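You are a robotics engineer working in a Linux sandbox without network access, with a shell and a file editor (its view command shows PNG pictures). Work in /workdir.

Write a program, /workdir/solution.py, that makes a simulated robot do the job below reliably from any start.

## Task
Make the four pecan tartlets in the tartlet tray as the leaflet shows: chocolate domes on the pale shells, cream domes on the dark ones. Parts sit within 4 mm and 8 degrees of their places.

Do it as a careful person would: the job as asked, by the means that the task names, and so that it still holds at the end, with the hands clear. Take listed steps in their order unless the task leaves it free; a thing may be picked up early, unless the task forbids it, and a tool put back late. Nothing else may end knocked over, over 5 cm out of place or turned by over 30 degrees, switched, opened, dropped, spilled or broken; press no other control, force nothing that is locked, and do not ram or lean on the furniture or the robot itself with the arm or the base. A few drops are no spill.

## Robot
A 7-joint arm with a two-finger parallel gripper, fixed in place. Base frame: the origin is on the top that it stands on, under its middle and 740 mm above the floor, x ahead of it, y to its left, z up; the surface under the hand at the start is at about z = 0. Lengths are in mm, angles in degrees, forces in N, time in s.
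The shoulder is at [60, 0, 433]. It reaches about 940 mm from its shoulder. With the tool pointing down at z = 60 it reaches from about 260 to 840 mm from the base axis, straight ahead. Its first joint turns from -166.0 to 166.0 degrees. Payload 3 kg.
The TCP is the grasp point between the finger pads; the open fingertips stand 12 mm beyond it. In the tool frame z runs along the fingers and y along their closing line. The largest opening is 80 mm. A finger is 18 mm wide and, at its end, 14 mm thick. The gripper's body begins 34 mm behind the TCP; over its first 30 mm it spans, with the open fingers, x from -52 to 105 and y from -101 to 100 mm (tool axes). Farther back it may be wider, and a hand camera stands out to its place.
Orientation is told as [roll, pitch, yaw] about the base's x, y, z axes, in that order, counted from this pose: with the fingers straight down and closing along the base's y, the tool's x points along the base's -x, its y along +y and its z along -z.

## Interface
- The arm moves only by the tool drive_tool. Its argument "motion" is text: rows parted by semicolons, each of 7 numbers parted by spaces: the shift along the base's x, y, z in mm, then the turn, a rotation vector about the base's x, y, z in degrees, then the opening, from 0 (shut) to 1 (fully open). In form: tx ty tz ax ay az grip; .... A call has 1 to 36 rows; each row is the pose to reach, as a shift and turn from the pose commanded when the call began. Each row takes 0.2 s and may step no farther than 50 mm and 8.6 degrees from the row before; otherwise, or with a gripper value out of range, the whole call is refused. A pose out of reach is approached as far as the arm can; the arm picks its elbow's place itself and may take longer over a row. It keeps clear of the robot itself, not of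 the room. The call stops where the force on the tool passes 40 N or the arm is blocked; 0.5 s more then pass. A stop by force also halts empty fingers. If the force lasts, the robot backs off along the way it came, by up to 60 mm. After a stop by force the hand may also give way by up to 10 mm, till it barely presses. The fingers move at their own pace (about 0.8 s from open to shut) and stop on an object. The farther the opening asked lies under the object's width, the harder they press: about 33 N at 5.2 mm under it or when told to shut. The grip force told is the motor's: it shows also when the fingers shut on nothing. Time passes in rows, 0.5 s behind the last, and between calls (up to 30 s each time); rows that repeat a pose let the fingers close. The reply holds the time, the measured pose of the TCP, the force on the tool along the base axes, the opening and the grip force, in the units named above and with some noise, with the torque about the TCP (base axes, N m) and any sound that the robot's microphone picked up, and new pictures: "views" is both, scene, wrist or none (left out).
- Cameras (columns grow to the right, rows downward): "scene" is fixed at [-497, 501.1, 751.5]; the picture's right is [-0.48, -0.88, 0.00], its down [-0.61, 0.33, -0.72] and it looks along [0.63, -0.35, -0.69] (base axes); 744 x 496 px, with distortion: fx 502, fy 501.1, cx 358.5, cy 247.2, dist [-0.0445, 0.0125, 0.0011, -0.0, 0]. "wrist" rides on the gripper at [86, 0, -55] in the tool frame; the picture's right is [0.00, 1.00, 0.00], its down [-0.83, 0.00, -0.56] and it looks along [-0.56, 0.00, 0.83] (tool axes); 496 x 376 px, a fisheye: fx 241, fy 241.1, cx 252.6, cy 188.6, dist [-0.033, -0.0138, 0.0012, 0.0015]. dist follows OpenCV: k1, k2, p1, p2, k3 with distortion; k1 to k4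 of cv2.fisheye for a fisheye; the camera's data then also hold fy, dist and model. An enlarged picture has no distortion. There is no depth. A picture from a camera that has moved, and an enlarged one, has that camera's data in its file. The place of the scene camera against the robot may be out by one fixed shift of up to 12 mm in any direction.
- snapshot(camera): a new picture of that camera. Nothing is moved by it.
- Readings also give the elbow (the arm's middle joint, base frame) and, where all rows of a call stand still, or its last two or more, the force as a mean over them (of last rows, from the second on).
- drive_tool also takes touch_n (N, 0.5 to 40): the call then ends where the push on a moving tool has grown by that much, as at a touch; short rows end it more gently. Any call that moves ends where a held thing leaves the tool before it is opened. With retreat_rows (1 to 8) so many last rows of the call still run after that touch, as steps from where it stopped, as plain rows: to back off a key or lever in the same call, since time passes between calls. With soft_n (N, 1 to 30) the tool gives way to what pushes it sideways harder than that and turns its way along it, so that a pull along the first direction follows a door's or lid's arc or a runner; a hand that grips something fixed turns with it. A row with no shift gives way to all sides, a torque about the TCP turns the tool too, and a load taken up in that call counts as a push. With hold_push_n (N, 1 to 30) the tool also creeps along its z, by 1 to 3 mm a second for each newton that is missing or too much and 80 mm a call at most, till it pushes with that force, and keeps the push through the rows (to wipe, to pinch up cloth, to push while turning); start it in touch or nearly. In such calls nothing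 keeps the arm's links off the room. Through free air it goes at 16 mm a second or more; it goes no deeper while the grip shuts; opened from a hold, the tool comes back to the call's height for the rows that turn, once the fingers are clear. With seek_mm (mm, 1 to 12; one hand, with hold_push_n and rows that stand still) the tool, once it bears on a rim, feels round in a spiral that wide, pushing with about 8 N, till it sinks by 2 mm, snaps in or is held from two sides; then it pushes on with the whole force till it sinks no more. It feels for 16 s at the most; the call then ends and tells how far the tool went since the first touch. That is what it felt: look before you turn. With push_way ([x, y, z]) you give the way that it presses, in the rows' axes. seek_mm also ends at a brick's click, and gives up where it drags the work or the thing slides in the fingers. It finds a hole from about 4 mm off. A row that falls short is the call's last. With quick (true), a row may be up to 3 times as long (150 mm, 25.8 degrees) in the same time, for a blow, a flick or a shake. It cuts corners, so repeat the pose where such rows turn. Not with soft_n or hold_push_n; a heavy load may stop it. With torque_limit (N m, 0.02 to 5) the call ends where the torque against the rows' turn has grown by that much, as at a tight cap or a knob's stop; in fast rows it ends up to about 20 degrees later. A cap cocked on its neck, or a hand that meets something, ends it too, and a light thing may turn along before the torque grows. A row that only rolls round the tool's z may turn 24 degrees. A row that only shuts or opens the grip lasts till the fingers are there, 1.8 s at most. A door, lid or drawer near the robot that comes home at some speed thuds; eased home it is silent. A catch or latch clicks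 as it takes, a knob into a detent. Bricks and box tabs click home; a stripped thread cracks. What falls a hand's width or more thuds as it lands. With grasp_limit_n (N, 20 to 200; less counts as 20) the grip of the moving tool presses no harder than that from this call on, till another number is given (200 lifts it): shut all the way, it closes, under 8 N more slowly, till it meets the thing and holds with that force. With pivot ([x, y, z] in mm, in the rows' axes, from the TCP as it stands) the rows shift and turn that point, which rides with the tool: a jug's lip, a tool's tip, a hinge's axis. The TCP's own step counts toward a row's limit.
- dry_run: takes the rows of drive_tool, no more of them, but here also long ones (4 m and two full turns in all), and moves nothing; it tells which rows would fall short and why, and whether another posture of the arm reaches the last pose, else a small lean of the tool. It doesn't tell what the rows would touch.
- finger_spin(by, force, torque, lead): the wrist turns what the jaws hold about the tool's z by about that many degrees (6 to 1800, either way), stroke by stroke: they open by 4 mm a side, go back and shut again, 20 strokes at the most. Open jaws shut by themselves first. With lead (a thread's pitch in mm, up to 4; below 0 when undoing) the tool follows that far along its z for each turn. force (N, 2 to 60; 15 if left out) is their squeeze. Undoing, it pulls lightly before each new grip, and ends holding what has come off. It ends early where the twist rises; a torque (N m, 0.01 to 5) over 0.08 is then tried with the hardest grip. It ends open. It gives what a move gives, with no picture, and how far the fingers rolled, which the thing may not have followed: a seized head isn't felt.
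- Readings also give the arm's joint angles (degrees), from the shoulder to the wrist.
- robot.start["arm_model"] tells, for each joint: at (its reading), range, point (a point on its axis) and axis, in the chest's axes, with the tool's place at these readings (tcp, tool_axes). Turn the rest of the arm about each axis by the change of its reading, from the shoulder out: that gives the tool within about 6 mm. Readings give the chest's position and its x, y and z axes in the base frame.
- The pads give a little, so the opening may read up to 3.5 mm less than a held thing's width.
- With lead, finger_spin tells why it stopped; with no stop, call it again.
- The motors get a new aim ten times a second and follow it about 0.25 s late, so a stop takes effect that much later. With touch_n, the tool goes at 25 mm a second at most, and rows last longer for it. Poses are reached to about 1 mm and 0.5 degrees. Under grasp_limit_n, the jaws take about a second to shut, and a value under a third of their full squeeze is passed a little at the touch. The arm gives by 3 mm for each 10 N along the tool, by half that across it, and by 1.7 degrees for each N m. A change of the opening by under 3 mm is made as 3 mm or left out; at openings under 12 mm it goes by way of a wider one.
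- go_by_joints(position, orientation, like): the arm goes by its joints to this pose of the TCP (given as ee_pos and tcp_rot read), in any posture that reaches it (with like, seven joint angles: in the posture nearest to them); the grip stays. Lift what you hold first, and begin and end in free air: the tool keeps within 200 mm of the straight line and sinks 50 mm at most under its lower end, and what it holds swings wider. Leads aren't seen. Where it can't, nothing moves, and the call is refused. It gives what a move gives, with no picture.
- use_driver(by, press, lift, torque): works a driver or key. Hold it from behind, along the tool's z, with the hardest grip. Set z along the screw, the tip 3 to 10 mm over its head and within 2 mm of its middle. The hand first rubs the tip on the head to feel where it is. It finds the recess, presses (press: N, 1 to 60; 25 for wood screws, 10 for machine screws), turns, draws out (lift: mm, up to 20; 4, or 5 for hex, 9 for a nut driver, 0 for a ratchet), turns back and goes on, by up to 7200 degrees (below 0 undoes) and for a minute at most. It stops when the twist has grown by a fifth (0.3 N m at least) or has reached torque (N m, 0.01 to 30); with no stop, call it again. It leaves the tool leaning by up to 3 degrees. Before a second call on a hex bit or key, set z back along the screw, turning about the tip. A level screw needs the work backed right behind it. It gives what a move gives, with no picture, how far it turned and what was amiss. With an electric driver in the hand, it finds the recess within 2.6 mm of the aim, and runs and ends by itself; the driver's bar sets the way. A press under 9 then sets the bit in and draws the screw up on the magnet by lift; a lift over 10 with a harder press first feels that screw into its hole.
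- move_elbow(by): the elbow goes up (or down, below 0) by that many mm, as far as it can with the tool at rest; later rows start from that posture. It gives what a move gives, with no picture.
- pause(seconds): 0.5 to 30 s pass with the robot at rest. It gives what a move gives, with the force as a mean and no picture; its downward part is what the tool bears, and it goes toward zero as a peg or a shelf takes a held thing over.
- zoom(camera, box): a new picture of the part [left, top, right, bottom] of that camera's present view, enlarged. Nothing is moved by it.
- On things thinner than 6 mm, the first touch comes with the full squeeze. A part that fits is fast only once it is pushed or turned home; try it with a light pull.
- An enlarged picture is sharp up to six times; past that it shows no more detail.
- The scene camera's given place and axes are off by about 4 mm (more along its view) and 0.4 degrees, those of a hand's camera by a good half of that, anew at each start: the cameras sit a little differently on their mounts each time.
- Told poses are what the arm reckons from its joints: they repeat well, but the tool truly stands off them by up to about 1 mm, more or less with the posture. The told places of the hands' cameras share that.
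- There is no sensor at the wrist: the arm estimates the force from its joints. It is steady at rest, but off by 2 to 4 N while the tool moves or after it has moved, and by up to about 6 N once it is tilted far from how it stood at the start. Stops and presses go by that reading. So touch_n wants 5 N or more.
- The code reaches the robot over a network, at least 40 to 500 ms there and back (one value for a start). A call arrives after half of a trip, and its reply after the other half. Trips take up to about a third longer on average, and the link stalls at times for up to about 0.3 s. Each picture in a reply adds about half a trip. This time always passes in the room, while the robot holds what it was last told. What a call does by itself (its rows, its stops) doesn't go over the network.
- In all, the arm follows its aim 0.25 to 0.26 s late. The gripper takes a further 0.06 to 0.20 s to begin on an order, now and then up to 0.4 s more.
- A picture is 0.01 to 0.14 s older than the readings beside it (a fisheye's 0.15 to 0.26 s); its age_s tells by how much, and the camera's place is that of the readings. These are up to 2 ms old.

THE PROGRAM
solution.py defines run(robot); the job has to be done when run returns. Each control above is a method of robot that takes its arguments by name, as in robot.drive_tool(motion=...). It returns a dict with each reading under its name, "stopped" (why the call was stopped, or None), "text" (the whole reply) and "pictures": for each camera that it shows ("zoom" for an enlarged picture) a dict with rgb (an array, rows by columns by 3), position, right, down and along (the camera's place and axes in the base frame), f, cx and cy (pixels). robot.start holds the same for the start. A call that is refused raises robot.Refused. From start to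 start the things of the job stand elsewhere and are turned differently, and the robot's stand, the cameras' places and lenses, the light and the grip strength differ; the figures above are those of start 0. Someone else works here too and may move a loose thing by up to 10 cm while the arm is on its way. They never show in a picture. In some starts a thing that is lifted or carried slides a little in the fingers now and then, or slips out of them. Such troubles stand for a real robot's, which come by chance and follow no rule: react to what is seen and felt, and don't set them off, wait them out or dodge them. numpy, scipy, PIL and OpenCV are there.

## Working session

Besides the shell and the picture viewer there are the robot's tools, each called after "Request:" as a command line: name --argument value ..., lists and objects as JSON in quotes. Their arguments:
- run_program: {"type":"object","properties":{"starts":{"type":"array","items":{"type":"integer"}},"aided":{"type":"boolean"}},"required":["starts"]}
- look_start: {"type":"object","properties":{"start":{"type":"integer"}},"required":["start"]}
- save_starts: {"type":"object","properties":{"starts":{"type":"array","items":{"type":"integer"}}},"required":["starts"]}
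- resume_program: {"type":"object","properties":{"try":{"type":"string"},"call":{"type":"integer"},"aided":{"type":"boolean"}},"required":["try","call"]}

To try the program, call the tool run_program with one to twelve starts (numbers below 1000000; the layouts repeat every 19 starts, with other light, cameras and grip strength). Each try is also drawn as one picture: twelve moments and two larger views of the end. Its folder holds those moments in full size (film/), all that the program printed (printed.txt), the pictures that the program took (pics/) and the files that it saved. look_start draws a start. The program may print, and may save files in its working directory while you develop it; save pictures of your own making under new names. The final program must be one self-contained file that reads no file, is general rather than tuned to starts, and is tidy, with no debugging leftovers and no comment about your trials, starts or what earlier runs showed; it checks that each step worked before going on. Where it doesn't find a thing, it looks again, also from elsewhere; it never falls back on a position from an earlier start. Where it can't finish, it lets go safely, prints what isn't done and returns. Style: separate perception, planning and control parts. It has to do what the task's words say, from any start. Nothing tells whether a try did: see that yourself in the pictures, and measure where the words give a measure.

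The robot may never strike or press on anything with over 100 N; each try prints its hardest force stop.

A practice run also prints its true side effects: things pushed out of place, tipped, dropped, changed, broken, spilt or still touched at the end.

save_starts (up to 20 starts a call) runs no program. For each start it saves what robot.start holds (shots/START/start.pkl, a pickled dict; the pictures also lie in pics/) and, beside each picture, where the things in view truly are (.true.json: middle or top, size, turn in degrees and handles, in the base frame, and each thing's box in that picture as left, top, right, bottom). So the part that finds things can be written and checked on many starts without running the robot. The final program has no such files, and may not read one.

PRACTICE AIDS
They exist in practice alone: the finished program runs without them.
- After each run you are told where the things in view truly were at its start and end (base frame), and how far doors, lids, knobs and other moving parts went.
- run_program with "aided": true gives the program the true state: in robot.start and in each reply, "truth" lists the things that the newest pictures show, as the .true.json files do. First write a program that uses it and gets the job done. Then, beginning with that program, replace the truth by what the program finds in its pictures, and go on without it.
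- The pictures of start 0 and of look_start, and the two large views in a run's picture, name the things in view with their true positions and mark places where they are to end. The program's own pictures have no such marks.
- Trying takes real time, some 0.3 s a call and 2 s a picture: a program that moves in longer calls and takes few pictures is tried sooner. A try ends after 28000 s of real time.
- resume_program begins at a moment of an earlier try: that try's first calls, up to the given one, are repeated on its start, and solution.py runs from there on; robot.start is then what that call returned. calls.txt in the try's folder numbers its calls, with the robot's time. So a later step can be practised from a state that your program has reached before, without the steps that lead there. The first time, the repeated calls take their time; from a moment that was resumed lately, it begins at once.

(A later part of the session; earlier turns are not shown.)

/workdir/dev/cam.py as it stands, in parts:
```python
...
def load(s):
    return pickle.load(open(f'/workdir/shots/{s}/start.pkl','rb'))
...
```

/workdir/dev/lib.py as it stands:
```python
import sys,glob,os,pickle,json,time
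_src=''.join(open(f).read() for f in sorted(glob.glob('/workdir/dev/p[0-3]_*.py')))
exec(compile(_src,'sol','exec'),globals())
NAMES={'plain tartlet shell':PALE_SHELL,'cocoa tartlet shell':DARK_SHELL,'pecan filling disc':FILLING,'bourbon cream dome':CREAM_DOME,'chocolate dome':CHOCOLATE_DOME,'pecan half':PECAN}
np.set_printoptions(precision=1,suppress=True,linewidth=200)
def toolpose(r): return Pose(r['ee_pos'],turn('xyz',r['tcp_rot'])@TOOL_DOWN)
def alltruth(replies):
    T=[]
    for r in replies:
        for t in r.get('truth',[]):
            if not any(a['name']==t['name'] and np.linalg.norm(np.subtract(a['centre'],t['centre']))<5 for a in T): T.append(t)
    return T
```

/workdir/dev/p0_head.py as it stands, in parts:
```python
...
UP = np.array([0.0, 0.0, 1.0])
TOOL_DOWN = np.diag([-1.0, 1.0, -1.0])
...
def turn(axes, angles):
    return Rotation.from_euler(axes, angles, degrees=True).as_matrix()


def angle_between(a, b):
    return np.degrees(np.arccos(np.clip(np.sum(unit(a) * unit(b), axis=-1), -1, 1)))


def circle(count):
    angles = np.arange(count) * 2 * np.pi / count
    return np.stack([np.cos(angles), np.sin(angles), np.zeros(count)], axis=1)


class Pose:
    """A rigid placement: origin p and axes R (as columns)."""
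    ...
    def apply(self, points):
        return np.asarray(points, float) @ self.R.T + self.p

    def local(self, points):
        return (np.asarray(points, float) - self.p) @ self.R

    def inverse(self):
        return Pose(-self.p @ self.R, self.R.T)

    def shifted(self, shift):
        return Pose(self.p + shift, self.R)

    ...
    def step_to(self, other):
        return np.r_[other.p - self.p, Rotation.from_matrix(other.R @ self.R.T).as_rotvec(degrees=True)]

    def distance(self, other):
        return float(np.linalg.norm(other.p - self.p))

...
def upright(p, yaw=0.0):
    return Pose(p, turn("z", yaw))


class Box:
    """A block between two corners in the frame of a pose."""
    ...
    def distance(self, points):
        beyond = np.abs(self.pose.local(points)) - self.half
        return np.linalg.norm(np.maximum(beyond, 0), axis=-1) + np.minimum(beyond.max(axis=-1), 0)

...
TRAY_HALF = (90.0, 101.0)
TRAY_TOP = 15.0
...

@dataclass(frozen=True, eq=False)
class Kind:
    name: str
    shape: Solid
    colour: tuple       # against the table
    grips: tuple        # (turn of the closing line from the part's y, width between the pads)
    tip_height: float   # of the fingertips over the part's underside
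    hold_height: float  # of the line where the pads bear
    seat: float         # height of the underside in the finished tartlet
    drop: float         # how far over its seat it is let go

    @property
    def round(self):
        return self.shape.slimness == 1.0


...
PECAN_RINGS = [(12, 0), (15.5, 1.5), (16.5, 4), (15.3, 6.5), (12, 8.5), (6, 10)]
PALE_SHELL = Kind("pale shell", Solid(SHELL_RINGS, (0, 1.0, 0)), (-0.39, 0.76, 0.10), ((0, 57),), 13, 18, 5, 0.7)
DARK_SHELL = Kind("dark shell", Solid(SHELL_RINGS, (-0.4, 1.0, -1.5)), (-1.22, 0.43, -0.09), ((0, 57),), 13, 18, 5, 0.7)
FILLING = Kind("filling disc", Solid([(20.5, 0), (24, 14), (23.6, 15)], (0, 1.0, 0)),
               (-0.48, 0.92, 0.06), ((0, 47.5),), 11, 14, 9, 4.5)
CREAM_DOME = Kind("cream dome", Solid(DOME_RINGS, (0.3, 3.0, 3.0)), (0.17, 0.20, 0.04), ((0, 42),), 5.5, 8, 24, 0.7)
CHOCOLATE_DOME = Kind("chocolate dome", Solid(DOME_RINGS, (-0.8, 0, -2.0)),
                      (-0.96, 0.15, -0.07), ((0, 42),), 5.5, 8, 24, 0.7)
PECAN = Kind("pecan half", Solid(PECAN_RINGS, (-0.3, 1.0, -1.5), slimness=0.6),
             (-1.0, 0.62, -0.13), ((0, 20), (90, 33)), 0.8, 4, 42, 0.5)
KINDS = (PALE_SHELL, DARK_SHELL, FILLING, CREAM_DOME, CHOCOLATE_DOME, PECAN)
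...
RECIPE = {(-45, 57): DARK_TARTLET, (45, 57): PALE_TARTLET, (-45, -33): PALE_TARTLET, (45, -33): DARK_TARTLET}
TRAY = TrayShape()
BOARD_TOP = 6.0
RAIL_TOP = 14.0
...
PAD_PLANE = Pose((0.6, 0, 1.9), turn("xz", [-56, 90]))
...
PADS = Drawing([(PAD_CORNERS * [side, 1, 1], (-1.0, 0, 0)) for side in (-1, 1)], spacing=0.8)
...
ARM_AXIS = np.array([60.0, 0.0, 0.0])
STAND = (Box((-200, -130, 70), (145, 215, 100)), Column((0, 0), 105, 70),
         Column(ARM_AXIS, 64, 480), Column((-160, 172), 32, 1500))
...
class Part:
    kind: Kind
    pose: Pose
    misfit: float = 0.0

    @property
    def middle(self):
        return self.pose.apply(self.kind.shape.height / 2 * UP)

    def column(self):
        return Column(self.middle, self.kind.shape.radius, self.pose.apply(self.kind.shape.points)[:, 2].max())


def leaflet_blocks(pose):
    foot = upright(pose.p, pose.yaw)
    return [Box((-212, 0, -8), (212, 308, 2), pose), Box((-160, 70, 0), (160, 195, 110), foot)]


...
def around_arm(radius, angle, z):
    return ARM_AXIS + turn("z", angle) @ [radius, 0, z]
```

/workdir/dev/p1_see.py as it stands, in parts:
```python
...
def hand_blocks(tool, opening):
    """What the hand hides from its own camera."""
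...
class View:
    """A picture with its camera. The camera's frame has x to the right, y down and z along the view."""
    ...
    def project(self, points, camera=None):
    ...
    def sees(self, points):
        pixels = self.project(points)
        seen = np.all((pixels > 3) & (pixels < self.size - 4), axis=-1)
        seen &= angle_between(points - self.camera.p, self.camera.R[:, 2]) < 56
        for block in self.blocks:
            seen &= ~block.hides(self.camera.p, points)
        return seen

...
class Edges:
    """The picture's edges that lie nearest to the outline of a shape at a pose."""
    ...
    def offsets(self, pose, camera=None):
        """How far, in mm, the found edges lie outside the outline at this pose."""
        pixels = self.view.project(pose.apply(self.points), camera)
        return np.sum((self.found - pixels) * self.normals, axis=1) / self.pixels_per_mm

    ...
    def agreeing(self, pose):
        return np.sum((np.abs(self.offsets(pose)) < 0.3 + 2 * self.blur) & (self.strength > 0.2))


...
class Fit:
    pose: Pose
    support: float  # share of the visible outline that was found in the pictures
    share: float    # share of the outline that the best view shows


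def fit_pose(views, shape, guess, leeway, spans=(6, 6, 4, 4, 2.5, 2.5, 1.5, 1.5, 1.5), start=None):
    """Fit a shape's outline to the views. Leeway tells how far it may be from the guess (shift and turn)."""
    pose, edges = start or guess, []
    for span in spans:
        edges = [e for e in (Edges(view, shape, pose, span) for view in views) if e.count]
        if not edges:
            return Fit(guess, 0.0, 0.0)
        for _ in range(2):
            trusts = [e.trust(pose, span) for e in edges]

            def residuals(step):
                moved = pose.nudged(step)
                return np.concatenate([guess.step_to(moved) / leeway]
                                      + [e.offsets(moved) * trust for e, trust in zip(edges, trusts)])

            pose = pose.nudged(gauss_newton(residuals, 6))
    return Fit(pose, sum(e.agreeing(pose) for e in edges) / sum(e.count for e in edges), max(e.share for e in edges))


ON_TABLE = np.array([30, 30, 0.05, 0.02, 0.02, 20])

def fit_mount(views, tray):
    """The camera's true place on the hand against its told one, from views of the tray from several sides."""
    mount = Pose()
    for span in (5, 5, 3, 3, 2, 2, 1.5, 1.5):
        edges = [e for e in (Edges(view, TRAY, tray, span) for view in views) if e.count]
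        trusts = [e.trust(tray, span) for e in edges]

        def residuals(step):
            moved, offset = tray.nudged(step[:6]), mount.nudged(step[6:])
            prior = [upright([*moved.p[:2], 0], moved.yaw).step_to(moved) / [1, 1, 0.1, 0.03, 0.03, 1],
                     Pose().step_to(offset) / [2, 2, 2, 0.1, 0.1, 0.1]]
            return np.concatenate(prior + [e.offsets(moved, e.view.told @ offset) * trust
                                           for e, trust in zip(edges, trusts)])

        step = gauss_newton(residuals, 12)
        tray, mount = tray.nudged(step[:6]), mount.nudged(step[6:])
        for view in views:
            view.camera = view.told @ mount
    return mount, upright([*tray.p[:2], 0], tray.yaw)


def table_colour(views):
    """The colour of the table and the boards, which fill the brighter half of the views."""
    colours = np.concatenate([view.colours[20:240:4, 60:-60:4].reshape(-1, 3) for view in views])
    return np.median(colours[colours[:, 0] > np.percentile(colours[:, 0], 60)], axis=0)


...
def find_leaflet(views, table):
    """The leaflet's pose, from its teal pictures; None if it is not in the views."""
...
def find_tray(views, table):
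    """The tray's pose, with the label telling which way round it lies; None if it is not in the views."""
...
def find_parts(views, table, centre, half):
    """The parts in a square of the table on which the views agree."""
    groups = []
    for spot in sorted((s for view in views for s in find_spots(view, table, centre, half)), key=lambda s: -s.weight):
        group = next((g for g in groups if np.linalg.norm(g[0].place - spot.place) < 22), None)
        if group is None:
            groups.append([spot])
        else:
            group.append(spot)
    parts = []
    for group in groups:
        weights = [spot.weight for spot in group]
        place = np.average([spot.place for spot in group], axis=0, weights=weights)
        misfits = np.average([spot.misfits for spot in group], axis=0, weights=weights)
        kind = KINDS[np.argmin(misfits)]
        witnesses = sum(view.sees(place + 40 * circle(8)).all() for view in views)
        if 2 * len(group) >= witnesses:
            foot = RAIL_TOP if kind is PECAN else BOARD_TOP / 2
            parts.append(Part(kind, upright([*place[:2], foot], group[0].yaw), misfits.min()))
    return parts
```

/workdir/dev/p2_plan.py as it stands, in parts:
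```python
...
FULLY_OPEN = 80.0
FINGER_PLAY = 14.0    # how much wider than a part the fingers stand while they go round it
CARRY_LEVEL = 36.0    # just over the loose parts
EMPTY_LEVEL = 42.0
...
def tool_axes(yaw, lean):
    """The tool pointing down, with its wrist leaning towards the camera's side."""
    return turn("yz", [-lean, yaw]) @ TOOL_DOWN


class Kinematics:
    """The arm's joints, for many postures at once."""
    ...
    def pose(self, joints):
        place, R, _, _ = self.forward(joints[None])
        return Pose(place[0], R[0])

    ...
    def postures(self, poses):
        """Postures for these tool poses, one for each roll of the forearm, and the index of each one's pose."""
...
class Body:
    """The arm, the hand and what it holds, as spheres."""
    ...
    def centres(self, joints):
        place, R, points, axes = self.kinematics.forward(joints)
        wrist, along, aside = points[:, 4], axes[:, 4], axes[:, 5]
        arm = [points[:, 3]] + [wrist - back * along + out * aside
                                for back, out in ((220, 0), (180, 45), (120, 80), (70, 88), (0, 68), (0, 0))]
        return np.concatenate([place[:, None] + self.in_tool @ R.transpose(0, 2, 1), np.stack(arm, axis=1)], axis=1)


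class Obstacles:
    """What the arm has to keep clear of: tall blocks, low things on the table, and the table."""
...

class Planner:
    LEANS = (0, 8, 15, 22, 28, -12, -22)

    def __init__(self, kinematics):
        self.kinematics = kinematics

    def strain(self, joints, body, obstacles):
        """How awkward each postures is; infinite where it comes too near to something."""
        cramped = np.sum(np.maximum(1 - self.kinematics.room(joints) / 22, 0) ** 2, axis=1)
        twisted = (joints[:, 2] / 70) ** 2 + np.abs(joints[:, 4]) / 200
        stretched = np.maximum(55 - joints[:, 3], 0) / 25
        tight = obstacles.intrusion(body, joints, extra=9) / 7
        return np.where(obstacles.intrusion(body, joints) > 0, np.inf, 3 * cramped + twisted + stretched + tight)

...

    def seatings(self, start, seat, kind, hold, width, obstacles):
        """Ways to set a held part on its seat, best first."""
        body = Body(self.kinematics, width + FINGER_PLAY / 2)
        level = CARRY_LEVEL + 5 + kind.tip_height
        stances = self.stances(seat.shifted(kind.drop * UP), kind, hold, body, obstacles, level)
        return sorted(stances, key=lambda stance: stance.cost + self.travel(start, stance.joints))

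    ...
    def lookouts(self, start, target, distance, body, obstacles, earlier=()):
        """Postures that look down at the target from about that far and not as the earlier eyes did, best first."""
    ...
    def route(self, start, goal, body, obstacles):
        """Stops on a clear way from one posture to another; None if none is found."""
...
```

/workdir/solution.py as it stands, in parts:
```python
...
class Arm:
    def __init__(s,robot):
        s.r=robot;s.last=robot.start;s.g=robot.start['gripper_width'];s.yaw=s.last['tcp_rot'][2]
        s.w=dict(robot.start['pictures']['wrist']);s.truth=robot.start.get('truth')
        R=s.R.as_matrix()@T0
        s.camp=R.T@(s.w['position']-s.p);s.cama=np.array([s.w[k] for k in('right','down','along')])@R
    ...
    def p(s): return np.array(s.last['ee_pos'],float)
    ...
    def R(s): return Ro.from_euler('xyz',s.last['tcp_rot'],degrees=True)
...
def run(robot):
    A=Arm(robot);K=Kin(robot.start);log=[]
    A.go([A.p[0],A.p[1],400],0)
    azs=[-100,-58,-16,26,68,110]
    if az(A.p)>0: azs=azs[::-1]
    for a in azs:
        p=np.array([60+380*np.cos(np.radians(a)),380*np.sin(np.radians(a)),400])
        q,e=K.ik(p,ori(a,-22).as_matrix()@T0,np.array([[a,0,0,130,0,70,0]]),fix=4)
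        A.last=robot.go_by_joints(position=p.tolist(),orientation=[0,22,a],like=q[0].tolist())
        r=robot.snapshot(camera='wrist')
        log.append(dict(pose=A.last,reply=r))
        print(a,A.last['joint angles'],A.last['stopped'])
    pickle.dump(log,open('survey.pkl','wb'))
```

```bash
cd /workdir && python - <<'E'
s=open('dev/p0_head.py').read()
s=s.replace('''    drop: float         # how far over its seat it is let go
''','''    tip_limit: float    # how far over the seat the fingertips have to stay
''')
s=s.replace("13, 18, 5, 0.7)","13, 18, 5, 11.5)").replace("11, 14, 9, 4.5)","11, 14, 9, 15.8)").replace("5.5, 8, 24, 0.7)","5.5, 8, 24, 1.5)").replace("0.8, 4, 42, 0.5)","0.8, 4, 42, 0.8)")
s=s.replace('''    misfit: float = 0.0
''','''    failures: int = 0
''')
open('dev/p0_head.py','w').write(s)

s=open('dev/p1_see.py').read()
a=s.index('def fit_mount');b=s.index('def table_colour')
s=s[:a]+'''def fit_part(views, shape, guess, shift, tilt):
    """Fit a part that lies within about that shift and tilt of the guess."""
    leeway = np.array([shift, shift, shift, tilt, tilt, 15])
    best = fit_pose(views, shape, guess, leeway)
    for offset in 7 * circle(5):
        if best.support < 0.8:
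            best = max(best, fit_pose(views, shape, guess, leeway, start=guess.shifted(offset)), key=lambda f: f.support)
    return best


def find_mount(views, tools):
    """The camera's true place against its told one, from where the open fingers show in the views."""
    shifts = []
    for view, tool in zip(views, tools):
        pads = tool @ PAD_PLANE
        fit = fit_pose([view], PADS, pads, np.array([3, 3, 3, 0.1, 0.1, 0.1]), spans=(6, 5, 4, 3, 2, 1.5, 1.5))
        if fit.support > 0.6:
            shifts.append((pads.p - fit.pose.p) @ view.told.R)
    return Pose(np.median(shifts, axis=0)) if shifts else Pose()


'''+s[b:]
s=s.replace("parts.append(Part(kind, upright([*place[:2], foot], group[0].yaw), misfits.min()))","parts.append(Part(kind, upright([*place[:2], foot], group[0].yaw)))")
s=s.replace("    return Fit(pose, sum(e.agreeing(pose) for e in edges) / sum(e.count for e in edges), max(e.share for e in edges))",
"    return Fit(pose, sum(e.agreeing(pose) for e in edges) / sum(e.count for e in edges), max(e.share for e in edges))")
open('dev/p1_see.py','w').write(s)

s=open('dev/p2_plan.py').read()
s=s.replace('''@dataclass
class Stance:''','''def release_height(kind, hold):
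    """How far over its seat a part in this hold is let go, so that the fingertips touch nothing."""
    corners = hold.apply([(x, y, 12) for x in (-9, 9) for y in (-kind.shape.radius, kind.shape.radius)])
    return max(0.5, kind.tip_limit - corners[:, 2].min())


@dataclass
class Stance:''')
s=s.replace("seat.shifted(kind.drop * UP)","seat.shifted(release_height(kind, hold) * UP)")
s=s.replace("How awkward each postures is","How awkward each posture is")
s=s.replace('''class Planner:''','''class World:
    """What is known to lie where, and what that leaves to do."""

    def __init__(self):
        self.leaflet, self.tray, self.loose = None, None, []
        self.layers = dict.fromkeys(RECIPE, 0)

    def seat(self, well, layer=None):
        kind = RECIPE[well][self.layers[well] if layer is None else layer]
        return self.tray @ Pose((*well, kind.seat))

    def stack(self, well):
        return [Part(RECIPE[well][layer], self.seat(well, layer)) for layer in range(self.layers[well])]

    def missing(self, kind):
        """How many more parts of this kind are needed than are known."""
        needed = sum(RECIPE[well][count:].count(kind) for well, count in self.layers.items())
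        return needed - sum(part.kind is kind for part in self.loose)

    def open_wells(self):
        """The unfinished wells in working order: layer by layer, and first those under the robot's plate."""
        wells = [well for well, count in self.layers.items() if count < len(RECIPE[well])]
        return sorted(wells, key=lambda well: (self.layers[well], STAND[0].distance(self.seat(well).p)))

    def on_a_stack(self, point):
        return any(count and np.linalg.norm(self.tray.local(point)[:2] - well) < 45 for well, count in self.layers.items())

    def choose(self, well):
        """The loose part to put in this well next, if one is known."""
        parts = [part for part in self.loose if part.kind is RECIPE[well][self.layers[well]]]
        return min(parts, default=None, key=lambda part: (
            part.pose.distance(self.seat(well)) > 55, part.failures, part.pose.distance(self.tray)))

    def revise(self, found, views, centre, half):
        """Take over what the views show of a square of the table; the stacks in the tray are watched apart."""
        found = [part for part in found if not self.on_a_stack(part.middle)]
        for known in list(self.loose):
            twin = next((p for p in found if p.kind is known.kind and p.pose.distance(known.pose) < 25), None)
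            in_sight = (np.abs(known.middle - centre)[:2].max() < half - 65 and not self.on_a_stack(known.middle)
                        and any(view.sees(known.middle + 42 * circle(8)).all() for view in views))
            if twin:
                found.remove(twin)
                known.pose = known.pose.shifted((twin.middle - known.middle) * [1, 1, 0])
            elif in_sight:
                self.loose.remove(known)
        self.loose += found

    def blocks(self):
        """The tall things. Behind the leaflet and the parts the room is not known, so that is barred as well."""
        if self.leaflet is None:
            return list(STAND)
        walls = []
        for skew in (-12, 12):
            frame = upright(self.leaflet.p, self.leaflet.yaw + skew)
            depth = max([225] + [frame.local(part.middle)[1] + 150 for part in self.loose])
            walls.append(Box((-2000, depth, -500), (2000, depth + 1000, 2000), frame))
        return [*STAND, *leaflet_blocks(self.leaflet), *walls]

    def columns(self, point):
        """The parts, but for those at this point."""
        parts = self.loose + [part for well in RECIPE for part in self.stack(well)[-2:]]
        return [part.column() for part in parts if point is None or np.linalg.norm((part.middle - point)[:2]) > 25]

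    def obstacles(self, level=0.0, work_at=None):
        """The obstacles for a way at or over a level, or for work on what lies at a point."""
        things = self.columns(work_at)
        things += [Box((-45, -7, -RAIL_TOP), (45, 7, -2), upright(part.pose.p, part.pose.yaw)) for part in self.loose
                   if part.kind is PECAN and (work_at is None or np.linalg.norm((part.middle - work_at)[:2]) > 25)]
        if self.tray:
            things.append(Box((-TRAY_HALF[0], -TRAY_HALF[1], 0), (*TRAY_HALF, TRAY_TOP - 1), self.tray))
        return Obstacles(self.blocks(), things, level)


class Planner:''')
open('dev/p2_plan.py','w').write(s)
E
cat > dev/p3_job.py <<'E'

# ----------------------------------------------------------------------------------------------
# Control
# ----------------------------------------------------------------------------------------------

class Trouble(Exception):
    """A step did not work out."""


class Arm:
    """The robot's moves and its grip."""

    ROW_TIME = 0.2
    TOUCH = 8.0

    def __init__(self, robot):
        self.robot = robot
        self.opening = FULLY_OPEN
        self._read(robot.start)

    def _read(self, reply):
        self.pose = Pose(reply["ee_pos"], turn("xyz", reply["tcp_rot"]) @ TOOL_DOWN)
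        self.joints = np.array(reply["joint angles"], float)
        self.width, self.squeeze = reply["gripper_width"], reply["grip_force"]
        self.stopped = reply["stopped"]

    def _drive(self, steps, **options):
        rows = [" ".join(f"{value:.4f}" for value in (*step, self.opening / FULLY_OPEN)) for step in steps]
        self._read(self.robot.drive_tool(motion="; ".join(rows), **options))

    def slide(self, goal, speed=80.0, feeling=False):
        """Move the tool straight to a near pose, if feeling only up to a touch. Tells how far it stays from it."""
        step = self.pose.step_to(goal)
        count = int(min(35, max(np.linalg.norm(step[:3]) / speed / self.ROW_TIME, np.linalg.norm(step[3:]) / 5) + 2))
        shares = (1 - np.cos(np.linspace(0, np.pi, count + 1)[1:])) / 2
        self._drive(np.outer(np.r_[shares, 1], step), **({"touch_n": self.TOUCH} if feeling else {}))
        return self.pose.distance(goal)

    def swing(self, pose, joints):
        """Go to a pose by the joints. Tells whether the robot took the order."""
        orientation = Rotation.from_matrix(pose.R @ TOOL_DOWN).as_euler("xyz", degrees=True)
        try:
            self._read(self.robot.go_by_joints(position=pose.p.tolist(), orientation=orientation.tolist(),
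                                               like=joints.tolist()))
        except self.robot.Refused:
            return False
        return True

    def set_fingers(self, opening):
        self.opening = min(opening, FULLY_OPEN)
        self._drive(np.zeros((2, 6)))

    def grip(self, width):
        """Close on a brittle thing just far enough to hold it. Tells whether something is held."""
        for under in (3.0, 6.0):
            self.set_fingers(width - under)
            if self.squeeze > 2.5:
                break
        return self.holds()

    def holds(self):
        return self.squeeze > 1.2


class Eyes:
    """The hand camera."""

    def __init__(self, robot, arm, world):
        self.robot, self.arm, self.world = robot, arm, world
        self.lens = View(robot.start["pictures"]["wrist"], Pose(), [])
        self.on_tool = arm.pose.inverse() @ self.lens.told
        self.mount = Pose()

    def _view(self, picture, point):
        view = View(picture, self.mount, [])
        view.blocks = hand_blocks(self.tool(view), self.arm.width) + self.world.blocks()
        if point is not None:
            view.blocks += self.world.columns(point)
        return view

    def tool(self, view):
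        """Where the tool stood when the view was taken."""
        return view.told @ self.on_tool.inverse()

    def wide(self):
        return self._view(self.robot.snapshot(camera="wrist")["pictures"]["wrist"], None)

    def close_up(self, point, radius):
        """An enlarged view of what lies within a radius of the point."""
        camera = self.arm.pose @ self.on_tool
        pixels = self.lens.project(point + radius * circle(12) @ camera.R.T, camera)
        half = min(max(np.ptp(pixels, axis=0).max() / 2, 30), self.lens.size.min() / 2)
        middle = np.clip((pixels.min(axis=0) + pixels.max(axis=0)) / 2, half, self.lens.size - half)
        corner, side = np.int32(middle - half), int(2 * half)
        box = [int(value) for value in (*corner, *(corner + side))]
        return self._view(self.robot.zoom(camera="wrist", box=box)["pictures"]["zoom"], point)

    def of_part(self, part):
        return self.close_up(part.middle, part.kind.shape.radius + 17)

    def of_fingers(self):
        view = self.close_up(self.arm.pose.p, 62)
        view.blocks = []
        return view


# ----------------------------------------------------------------------------------------------
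# The job
# ----------------------------------------------------------------------------------------------

@dataclass
class Load:
    """A part in the hand."""
    part: Part
    pose: Pose    # in the tool's frame
    width: float


class Job:
    SURVEY_ANGLES = (-100, -58, -16, 26, 68, 110)
    SURVEY_HEIGHT = 400.0
    TRIES_PER_PART = 7

    def __init__(self, robot):
        self.arm, self.world = Arm(robot), World()
        self.eyes = Eyes(robot, self.arm, self.world)
        self.kinematics = Kinematics(robot.start)
        self.planner = Planner(self.kinematics)
        self.table, self.load, self.vacated = None, None, []

    # Getting about

    def body(self):
        if self.load:
            return Body(self.kinematics, self.load.width, self.load.pose, self.load.part.kind)
        return Body(self.kinematics, FULLY_OPEN)

    def way(self):
        return self.world.obstacles(CARRY_LEVEL if self.load else EMPTY_LEVEL)

    def travel(self, goal):
        """Go to a posture along a clear way. Tells whether there is one."""
        stops = self.planner.route(self.arm.joints, goal, self.body(), self.way())
        for joints in stops or []:
            if not self.arm.swing(self.kinematics.pose(joints), joints):
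                return False
            self.feel_load()
            if self.arm.stopped:
                raise Trouble(f"the arm was stopped on its way: {self.arm.stopped}")
        return stops is not None

    def travel_to_one(self, postures):
        """Go to the first of the postures that can be reached, and tell which."""
        for index, joints in enumerate(postures[:8]):
            if self.travel(joints):
                return index
        raise Trouble("found no way for the arm")

    def look_at(self, point, distance, earlier=()):
        eyes = [view.camera.p for view in earlier]
        self.travel_to_one(self.planner.lookouts(self.arm.joints, point, distance, self.body(), self.way(), eyes))

    def rise(self):
        """Straight up, till the hand and its load are over the loose parts."""
        body = self.body()
        bottom = (body.centres(self.arm.joints[None])[0, :, 2] - body.radii).min()
        lift = max(self.way().level + 5 - bottom, 18)
        self.arm.slide(self.arm.pose.shifted(lift * UP), speed=50)

    # Finding things

    def tour(self, radius, shift=0):
        """Stop at places round the robot from which the hand camera overlooks the table."""
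        angles = np.clip(np.array(self.SURVEY_ANGLES) + shift, -110, 110)
        for angle in angles[::1 if abs(self.arm.joints[0] - angles[0]) < abs(self.arm.joints[0] - angles[-1]) else -1]:
            joints, _ = self.kinematics.postures([Pose(around_arm(radius, angle, self.SURVEY_HEIGHT), tool_axes(angle, -22))])
            if self.travel(joints[np.argmin(np.abs(joints[:, 4]))]):
                yield

    def first_survey(self):
        """Find the camera's place on the hand, the leaflet, the tray and the parts."""
        self.arm.slide(Pose([*self.arm.pose.p[:2], self.SURVEY_HEIGHT], self.arm.pose.R), speed=120)
        views, fingers = [], []
        for radius, shift in ((380, 0), (330, 21), (420, -21)):
            for _ in self.tour(radius, shift):
                views.append(self.eyes.wide())
                if len(fingers) < 5:
                    fingers.append(self.eyes.of_fingers())
            self.eyes.mount = find_mount(fingers, [self.eyes.tool(view) for view in fingers])
            for view in views:
                view.camera = view.told @ self.eyes.mount
            self.table = table_colour(views)
            leaflet = find_leaflet(views, self.table)
            if leaflet is None:
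                continue
            for view in views:
                view.blocks += leaflet_blocks(leaflet)
            self.world.leaflet, self.world.tray = leaflet, find_tray(views, self.table)
            if self.world.tray:
                self.note_parts(views, ARM_AXIS, 960)
                return
        raise Trouble("could not find the tray and the leaflet")

    def survey_again(self, attempt):
        radius, shift = ((330, 21), (420, -21), (380, 0))[attempt % 3]
        self.note_parts([self.eyes.wide() for _ in self.tour(radius, shift)], ARM_AXIS, 960)

    def note_parts(self, views, centre, half):
        self.world.revise(find_parts(views, self.table, centre, half), views, centre, half)

    def search_near(self, point):
        self.look_at(point, 300)
        self.note_parts([self.eyes.wide()], point, 260)

    def measure_tray(self):
        """Find the tray's exact place from two sides, also if it was moved."""
        views = []
        for _ in range(2):
            self.look_at(self.world.tray.p, 290, views)
            views.append(self.eyes.close_up(self.world.tray.p, 150))
        fit = fit_pose(views, TRAY, self.world.tray, ON_TABLE)
        if fit.support < 0.7:
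            tray = find_tray([self.eyes.wide()], self.table) or find_tray([self.eyes.wide() for _ in self.tour(380)], self.table)
            if tray is None:
                raise Trouble("lost sight of the tray")
            self.world.tray = tray
            raise Trouble("the tray is not where it was")
        self.world.tray = upright([*fit.pose.p[:2], 0], fit.pose.yaw)

    def refit(self, part, views):
        """Bring a part's pose up to date with close views of it."""
        fit = fit_part(views, part.kind.shape, part.pose, shift=8, tilt=10)
        if fit_pose(views[-1:], part.kind.shape, fit.pose, np.full(6, 0.5), spans=(1.5,)).support < 0.55:
            raise Trouble(f"a {part.kind.name} is not where it was seen")
        part.pose = fit.pose if fit.pose.tilt > 4 else upright(fit.pose.p, fit.pose.yaw)

    # Handling parts

    def feel_load(self):
        if self.load and not self.arm.holds():
            part, self.load = self.load.part, None
            part.pose = upright([*self.arm.pose.p[:2], BOARD_TOP / 2], part.pose.yaw)
            self.world.loose.append(part)
            raise Trouble(f"a {part.kind.name} slipped out of the fingers")

    def watch_load(self):
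        """See how the part sits in the fingers now."""
        self.feel_load()
        part = Part(self.load.part.kind, self.arm.pose @ self.load.pose)
        view = self.eyes.of_part(part)
        tool = self.eyes.tool(view)
        fit = fit_part([view], part.kind.shape, tool @ self.load.pose, shift=2, tilt=4)
        if fit.support > 0.5:
            self.load.pose = tool.inverse() @ fit.pose

    def pick(self, part, seat):
        """Take a part in a hold with which it can be set on the seat."""
        self.look_at(part.middle, 170)
        self.note_parts([self.eyes.wide()], part.middle, 180)
        if part not in self.world.loose:
            raise Trouble(f"a {part.kind.name} is not where it was seen")
        views = [self.eyes.of_part(part)]
        self.refit(part, views)
        for _ in range(3):
            planned = part.pose
            grasps = self.planner.grasps(self.arm.joints, part, self.world.obstacles(work_at=part.middle),
                                         seat, self.world.obstacles(work_at=seat.p))
            grasp = grasps[self.travel_to_one([grasp.joints for grasp in grasps])]
            views.append(self.eyes.of_part(part))
            self.refit(part, views)
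            if planned.distance(part.pose) < 5 and planned.angle(part.pose) < 6:
                break
        else:
            raise Trouble(f"the views of a {part.kind.name} do not agree")
        self.arm.opening = grasp.width + FINGER_PLAY
        over = part.kind.shape.height - part.kind.tip_height + 7
        if self.arm.slide((part.pose @ grasp.hold).shifted(over * UP)) > 3:
            raise Trouble(f"could not come at a {part.kind.name}")
        self.refit(part, views + [self.eyes.of_part(part)])
        if self.arm.slide(part.pose @ grasp.hold, speed=25, feeling=True) > 2.5:
            raise Trouble(f"the fingers met something at a {part.kind.name}")
        if self.arm.stopped:
            self.arm.slide(self.arm.pose.shifted(0.8 * UP))
        if not self.arm.grip(grasp.width):
            raise Trouble(f"the fingers missed a {part.kind.name}")
        self.load = Load(part, self.arm.pose.inverse() @ part.pose, grasp.width)
        self.world.loose.remove(part)
        if part.pose.tilt < 4 and part.pose.p[2] < BOARD_TOP + 2:
            self.vacated.append(part.pose)
        self.rise()
        self.watch_load()

    def release_pose(self, seat):
        """The tool's pose, near the present one, that has the load over the seat."""
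        kind, hold = self.load.part.kind, self.load.pose.inverse()
        yaw = (seat.inverse() @ self.arm.pose @ self.load.pose).yaw
        turned = upright(release_height(kind, hold) * UP, yaw if kind.round else 180 * round(yaw / 180))
        return seat @ turned @ hold

    def put(self, seat):
        """Carry the load to a seat and let go of it there."""
        part = self.load.part
        for _ in range(3):
            seatings = self.planner.seatings(self.arm.joints, seat, part.kind, self.load.pose.inverse(),
                                             self.load.width, self.world.obstacles(work_at=seat.p))
            self.travel_to_one([seating.joints for seating in seatings])
            planned = self.release_pose(seat)
            self.watch_load()
            if planned.distance(self.release_pose(seat)) < 6 and planned.angle(self.release_pose(seat)) < 7:
                break
        self.check_tray()
        self.arm.slide(self.release_pose(seat).shifted((part.kind.tip_limit if part.kind.seat < TRAY_TOP else 0) * UP + 6 * UP))
        self.watch_load()
        short = self.arm.slide(self.release_pose(seat), speed=20, feeling=True)
        self.feel_load()
        if short > 4:
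            raise Trouble(f"a {part.kind.name} met something over its seat")
        part.pose = self.arm.pose @ self.load.pose
        self.arm.set_fingers(self.arm.width + 9)
        self.load = None
        self.world.loose.append(part)
        self.rise()
        self.arm.set_fingers(FULLY_OPEN)
        return part

    def check_tray(self):
        view = self.eyes.wide()
        self.last_tray_fit = fit_pose([view], TRAY, self.world.tray, ON_TABLE)

    def add_part(self, well, part):
        seat = self.world.seat(well)
        if part is not None:
            self.pick(part, seat)
        part = self.put(seat)
        self.check_seat(well, part)

    def check_seat(self, well, part):
        self.eyes.of_part(part)
        self.look_at(part.middle, 170)
        self.eyes.of_part(part)
        self.world.loose.remove(part)
        self.world.layers[well] += 1

    def work(self):
        self.first_survey()
        self.measure_tray()
        tries = 0
        while self.world.open_wells() and tries < 24:
            tries += 1
            well = self.world.open_wells()[0]
            part = self.world.choose(well)
            try:
                if self.load:
                    self.add_part(well, None)
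                elif part is None:
                    self.survey_again(tries)
                else:
                    self.add_part(well, part)
            except Trouble as trouble:
                print(trouble)
                if not self.load:
                    self.arm.set_fingers(self.arm.width + 9)
                self.rise()
                if not self.load:
                    self.arm.set_fingers(FULLY_OPEN)
                if part:
                    part.failures += 1
                    if not self.load:
                        self.search_near(part.middle)


def run(robot):
    Job(robot).work()
E
cat > dev/wrap.py <<'E'


# ---- dev logging ----
import pickle, time, traceback
_NAMES={'plain tartlet shell':PALE_SHELL,'cocoa tartlet shell':DARK_SHELL,'pecan filling disc':FILLING,'bourbon cream dome':CREAM_DOME,'chocolate dome':CHOCOLATE_DOME,'pecan half':PECAN}
LOG=[];LINES=[];STATE={}
def say(*a): LINES.append('[%d] '%STATE['r'].n+' '.join(str(x) for x in a))
def _P(p): return None if p is None else (p.p.copy(),p.R.copy())
class _R:
    def __init__(s,r): s.r=r;s.start=r.start;s.Refused=r.Refused;s.n=0;s.truth=None;s.clock=0
    def __getattr__(s,k):
        f=getattr(s.r,k)
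        def g(**kw):
            s.n+=1
            try: r=f(**kw)
            except s.r.Refused as e:
                say('REFUSED',k,str(e)[:200]);raise
            if r.get('truth'): s.truth=r['truth']
            s.clock=r.get('clock',s.clock)
            if r['stopped']: say('STOP',k,r['stopped'],r.get('ee_pos'),r.get('wrist_force'))
            extra=[l for l in r['text'].split('\n') if any(w in l for w in('sound','out of reach','heard','thud','crack'))]
            if extra: say('TEXT',' | '.join(extra)[:260])
            if k=='go_by_joints' and np.abs(np.subtract(r['joint angles'],kw['like'])).max()>6: say('LIKE',np.round(kw['like']),r['joint angles'])
            LOG.append(dict(t='call',n=s.n,k=k,kw=kw,r={a:b for a,b in r.items() if a not in('pictures','truth')}))
            return r
        return g
_view0=Eyes._view
def _view(self,picture,point):
    v=_view0(self,picture,point);r=STATE['r'];v.n=r.n;v.truth=r.truth;J=STATE['job']
    LOG.append(dict(t='view',n=r.n,pic={k:x for k,x in picture.items() if k!='rgb'},mount=_P(self.mount),tool=_P(self.tool(v)),width=self.arm.width,point=point,truth=r.truth,
        tray=_P(J.world.tray),leaflet=_P(J.world.leaflet),layers=dict(J.world.layers),loose=[(p.kind.name,_P(p.pose)) for p in J.world.loose],load=J.load and (J.load.part.kind.name,_P(J.load.pose)),
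        stack=[f.name for f in traceback.extract_stack()[-5:-1]]))
    return v
Eyes._view=_view
_fit0=fit_part
def fit_part(views,shape,guess,*a,**kw):
    f=_fit0(views,shape,guess,*a,**kw);who=traceback.extract_stack()[-2].name
    mid=f.pose.apply(shape.height/2*UP);T=[t for t in views[-1].truth or [] if t['name'] in _NAMES and _NAMES[t['name']].shape is shape]
    t=min(T,key=lambda t:np.linalg.norm(t['centre']-mid),default=None)
    say(who,len(views),'sup %.2f'%f.support,'at',np.round(f.pose.p,1),'tilt %.1f'%f.pose.tilt,'d %.1f/%.1f'%(guess.distance(f.pose),guess.angle(f.pose)),*(('err',np.round(mid-t['centre'],1),'T',t.get('tilt'),'dyaw %.1f'%((f.pose.yaw-t['yaw']+90)%180-90) if shape.slimness<1 else '') if t else ()))
    LOG.append(dict(t='fit',who=who,views=[v.n for v in views],guess=_P(guess),pose=_P(f.pose),support=f.support,truth=t,kind=[k.name for k in KINDS if k.shape is shape]))
    return f
def _after(cls,name,fn):
    f0=getattr(cls,name)
    def f(self,*a,**kw):
        r=f0(self,*a,**kw);fn(self,r,*a);return r
    f.__name__=name;setattr(cls,name,f)
_after(Arm,'set_fingers',lambda s,r,o: o<60 and say('fingers %.1f -> %.1f  %.1f N'%(o,s.width,s.squeeze)))
_after(Planner,'grasps',lambda s,r,q,part,*a: say('== grasps',part.kind.name,np.round(part.pose.p),len(r),*((np.round(r[0].joints),'lean %.0f'%angle_between(r[0].hold.R[:,2],-UP),'w',r[0].width,'cost %.1f'%r[0].cost) if r else ())))
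_after(Planner,'seatings',lambda s,r,q,seat,*a: traceback.extract_stack()[-3].name=='put' and say('seatings',np.round(seat.p,1),len(r),*((np.round(r[0].joints),'cost %.1f'%r[0].cost) if r else ())))
_after(Planner,'route',lambda s,r,a,b,*x: r is None and say('NO ROUTE',np.round(a),np.round(b)))
_after(Job,'measure_tray',lambda s,r: say('tray',np.round(s.world.tray.p,1),'%.1f'%s.world.tray.yaw,'mount',np.round(s.eyes.mount.p,1),'loose',len(s.world.loose)))
_print=print
def print(*a): say('PRINT',*a);_print(*a)
def run(robot):
    t0=time.time();r=STATE['r']=_R(robot);job=STATE['job']=Job(r)
    try: job.work()
    except Exception: _print(traceback.format_exc()[-900:])
    finally:
        open('log.txt','w').write('\n'.join(LINES)+'\n');pickle.dump(LOG,open('log.pkl','wb'))
        _print('calls',r.n,'clock',r.clock,'real %.0f cpu %.0f'%(time.time()-t0,time.process_time()))
E
cat > dev/build.sh <<'E'
#!/bin/bash
cd /workdir
if [ "$1" = final ]; then cat dev/p[0-3]_*.py > solution.py; else cat dev/p[0-3]_*.py dev/wrap.py $1 > solution.py; fi
python -m py_compile solution.py
E
chmod +x dev/build.sh; dev/build.sh
```

```text
(no output)
```

Request:
run_program --starts '[1]' --aided true

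```text
start 1: the program ran to its end; ended at 34 s after 25 calls; force stops 0; side effects: none; picture: runs/010_start1/film.png
truly, at the start (base frame, mm): tartlet tray middle [328.0, 4.0, 8.0], turned -130.0 degrees; plain tartlet shell middle [641.0, 268.0, 16.0], turned 43.0 degrees; pecan filling disc middle [808.0, 275.0, 8.0], turned -112.0 degrees; chocolate dome middle [77.0, -459.0, 12.0], turned 165.0 degrees; pecan half middle [153.0, -146.0, 19.0], turned -129.0 degrees; cocoa tartlet shell middle [349.0, 249.0, 10.0], turned 0.0 degrees; pecan filling disc middle [416.0, 353.0, 8.0], turned -152.0 degrees; bourbon cream dome middle [279.0, -237.0, 12.0], turned 28.0 degrees; pecan half middle [102.0, -201.0, 19.0], turned -137.0 degrees; cocoa tartlet shell middle [477.0, 115.0, 16.0], turned -104.0 degrees; pecan filling disc middle [579.0, -13.0, 8.0], turned -148.0 degrees; bourbon cream dome middle [216.0, -297.0, 13.0], turned 92.0 degrees; plain tartlet shell middle [536.0, 224.0, 16.0], turned 38.0 degrees; pecan filling disc middle [600.0, 173.0, 14.0], turned 171.0 degrees; chocolate dome middle [95.0, -341.0, 15.0], turned 57.0 degrees; pecan half middle [1.0, -311.0, 19.0], turned -137.0 degrees
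truly, at the end (base frame, mm): tartlet tray middle [328.0, 4.0, 8.0], turned -130.0 degrees; plain tartlet shell middle [641.0, 268.0, 16.0], turned 43.0 degrees; pecan filling disc middle [808.0, 275.0, 8.0], turned -112.0 degrees; chocolate dome middle [77.0, -459.0, 12.0], turned 165.0 degrees; pecan half middle [153.0, -146.0, 19.0], turned -129.0 degrees; cocoa tartlet shell middle [349.0, 249.0, 10.0], turned 0.0 degrees; pecan filling disc middle [416.0, 353.0, 8.0], turned -152.0 degrees; bourbon cream dome middle [279.0, -237.0, 12.0], turned 28.0 degrees; pecan half middle [102.0, -201.0, 19.0], turned -137.0 degrees; cocoa tartlet shell middle [477.0, 115.0, 16.0], turned -104.0 degrees; pecan filling disc middle [579.0, -13.0, 8.0], turned -148.0 degrees; bourbon cream dome middle [216.0, -297.0, 13.0], turned 92.0 degrees; pecan half middle [52.0, -256.0, 19.0], turned -129.0 degrees; plain tartlet shell middle [536.0, 224.0, 16.0], turned 38.0 degrees; pecan filling disc middle [600.0, 173.0, 14.0], turned 171.0 degrees; chocolate dome middle [95.0, -341.0, 15.0], turned 57.0 degrees
Traceback (most recent call last):
  File "solution.py", line 1389, in run
    try: job.work()
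         ~~~~~~~~^^
  File "solution.py", line 1305, in work
    self.measure_tray()
    ~~~~~~~~~~~~~~~~~^^
  File "solution.py", line 1378, in f
    r=f0(self,*a,**kw);fn(self,r,*a);return r
  File "solution.py", line 1186, in measure_tray
    raise Trouble("the tray is not where it was")
<run_path>.Trouble: the tray is not where it was

calls 25 clock 33.5 real 20 cpu 6
```

```bash
cd /workdir && cat >> dev/lib.py <<'E'
def UP_(t): return None if t is None else Pose(*t)
class Run:
    def __init__(s,d):
        s.d=glob.glob('/workdir/runs/'+d+'*')[0] if not os.path.isdir(d) else d
        s.log=pickle.load(open(s.d+'/log.pkl','rb'));s.V={e['n']:e for e in s.log if e['t']=='view'};s.fits=[e for e in s.log if e['t']=='fit']
    def rgb(s,n): return cv2.imread(glob.glob(s.d+'/pics/%03d_*.png'%n)[0])[...,::-1]
    def world(s,n):
        e=s.V[n];w=World();w.tray=UP_(e['tray']);w.leaflet=UP_(e['leaflet']);w.layers=dict(e['layers']);K={k.name:k for k in KINDS}
        w.loose=[Part(K[k],UP_(p)) for k,p in e['loose']];return w
    def view(s,n):
        e=s.V[n];w=s.world(n);rgb=s.rgb(n)
        v=View(dict(e['pic'],rgb=rgb),UP_(e['mount']),hand_blocks(UP_(e['tool']),e['width'])+w.blocks()+(w.columns(e['point']) if e['point'] is not None else []))
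        v.rgb=rgb;v.n=n;v.tool=UP_(e['tool']);v.e=e;return v
def overlay(v,shape,pose,span=1.5,size=330,label=''):
    k=size/v.rgb.shape[1];im=cv2.resize(v.rgb,None,fx=k,fy=k,interpolation=cv2.INTER_AREA if k<1 else cv2.INTER_CUBIC).copy()
    e=Edges(v,shape,pose,span)
    if e.count:
        ok=(np.abs(e.offsets(pose))<0.3+2*e.blur)&(e.strength>0.2)
        for p,f,o in zip(v.project(pose.apply(e.points)),e.found,ok):
            cv2.circle(im,tuple(np.int32((p+.5)*k*8)),7,(0,255,0) if o else (255,0,255),-1,cv2.LINE_AA,3)
    cv2.putText(im,'%d %s'%(v.n,label),(3,13),0,0.42,(255,0,0),1)
    out=np.zeros((size,size,3),np.uint8);out[:im.shape[0],:im.shape[1]]=im[:size,:size];return out
def sheet(ims,cols=4,out='/tmp/a.png'):
    ims=list(ims);ims+=[0*ims[0]]*(-len(ims)%cols)
    cv2.imwrite(out,np.vstack([np.hstack(ims[i:i+cols]) for i in range(0,len(ims),cols)])[...,::-1])
E
cat > /tmp/f.py <<'E'
exec(open('/workdir/dev/lib.py').read())
R=Run('010');print(list(R.V));ns=[n for n in R.V if 'measure_tray' in R.V[n]['stack']][:2]
V=[R.view(n) for n in ns];g=UP_(V[0].e['tray']);f=fit_pose(V,TRAY,g,ON_TABLE);print(g.p,g.yaw,f.pose.p,f.pose.yaw,f.support,V[0].e['mount'][0])
sheet([overlay(v,TRAY,f.pose,size=600) for v in V],2)
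E
python /tmp/f.py; cat runs/010*/log.txt
```

```text
[4, 5, 7, 8, 10, 11, 13, 14, 16, 17, 19, 22, 24, 25]
[20] LIKE [ 45.   2. -13. 152. -18.  48. -19.] [54.1, 2.2, -22.4, 151.7, -17.4, 48.1, -18.9]
[23] LIKE [  -9.    1.   10.  152.    0.   49. -179.] [3.2, 1.2, -2.7, 152.2, 0.5, 48.7, -179.8]Traceback (most recent call last):
  File "/tmp/f.py", line 3, in <module>
    V=[R.view(n) for n in ns];g=UP_(V[0].e['tray']);f=fit_pose(V,TRAY,g,ON_TABLE);print(g.p,g.yaw,f.pose.p,f.pose.yaw,f.support,V[0].e['mount'][0])
       ~~~~~~^^^
  File "<string>", line 23, in view
  File "<string>", line 18, in rgb
IndexError: list index out of range
```

View /tmp/a.png

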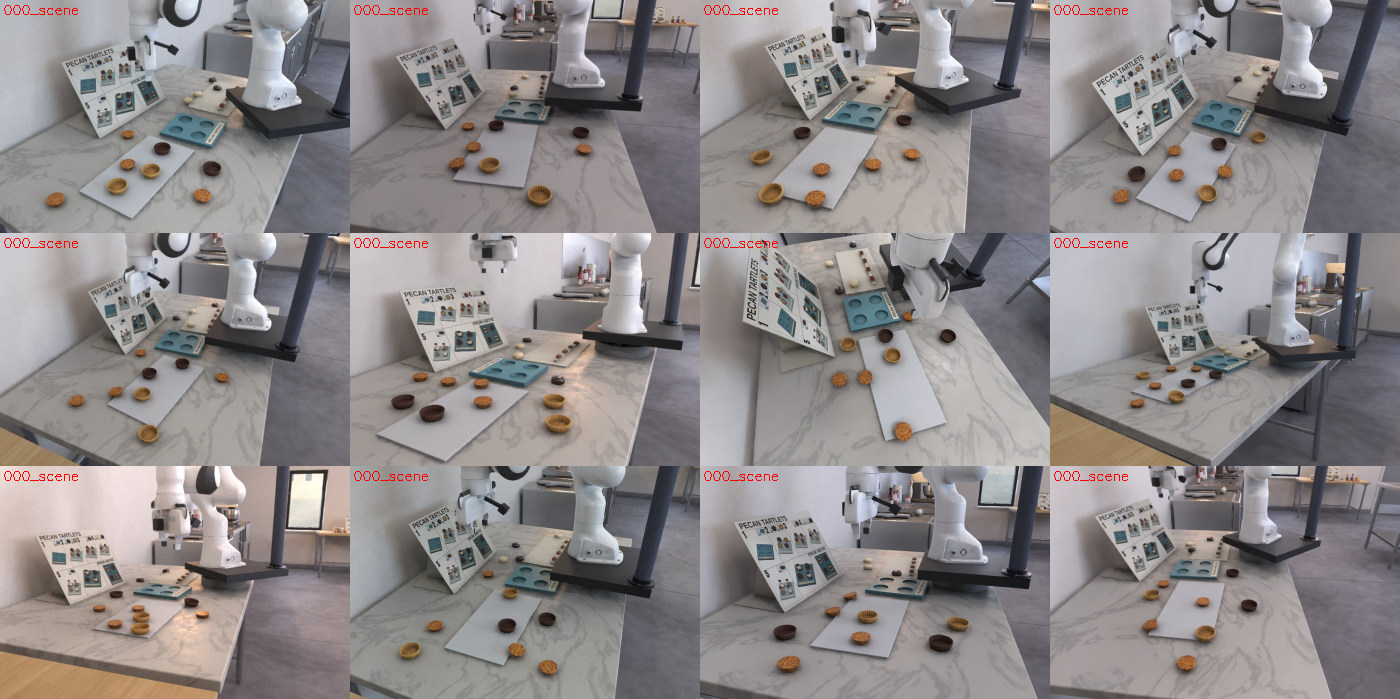

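```bash
cd /workdir && ls runs/010*/pics runs/010*; cut -c1-150 runs/010*/calls.txt | head -12
```

```text
runs/010_start1:
calls.txt
film
film.png
log.pkl
log.txt
pics
printed.txt
solution.py

runs/010_start1/pics:
000_scene.json
000_scene.png
000_wrist.json
000_wrist.png
005_wrist.json
005_wrist.png
006_zoom.json
006_zoom.png
008_wrist.json
008_wrist.png
009_zoom.json
009_zoom.png
011_wrist.json
011_wrist.png
013_zoom.json
013_zoom.png
015_wrist.json
015_wrist.png
016_zoom.json
016_zoom.png
018_wrist.json
018_wrist.png
019_zoom.json
019_zoom.png
022_wrist.json
022_wrist.png
026_zoom.json
026_zoom.png
029_zoom.json
029_zoom.png
030_wrist.json
030_wrist.png
1 2.2 s drive_tool
2 4.8 s go_by_joints
3 6.8 s go_by_joints
4 6.9 s snapshot
5 7.2 s zoom
6 9.2 s go_by_joints
7 9.4 s snapshot
8 9.6 s zoom
9 11.8 s go_by_joints
10 11.9 s snapshot
11 12.1 s zoom
12 14.3 s go_by_joints
```

```bash
cd /workdir && python - <<'E'
s=open('dev/lib.py').read()
s=s.replace("cv2.imread(glob.glob(s.d+'/pics/%03d_*.png'%n)[0])","cv2.imread(sorted([f for f in glob.glob(s.d+'/pics/*.png') if '/000_' not in f],key=lambda f:int(os.path.basename(f).split('_')[0]))[list(s.V).index(n)-len(s.V)])")
open('dev/lib.py','w').write(s)
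E
python /tmp/f.py
```

```text
[4, 5, 7, 8, 10, 11, 13, 14, 16, 17, 19, 22, 24, 25]
[328.5   3.8   0. ] -130.0312561046973 [326.4   3.9   0. ] -130.42518379495104 0.6383928571428571 [ 1.2  0.8 -0.5]
```

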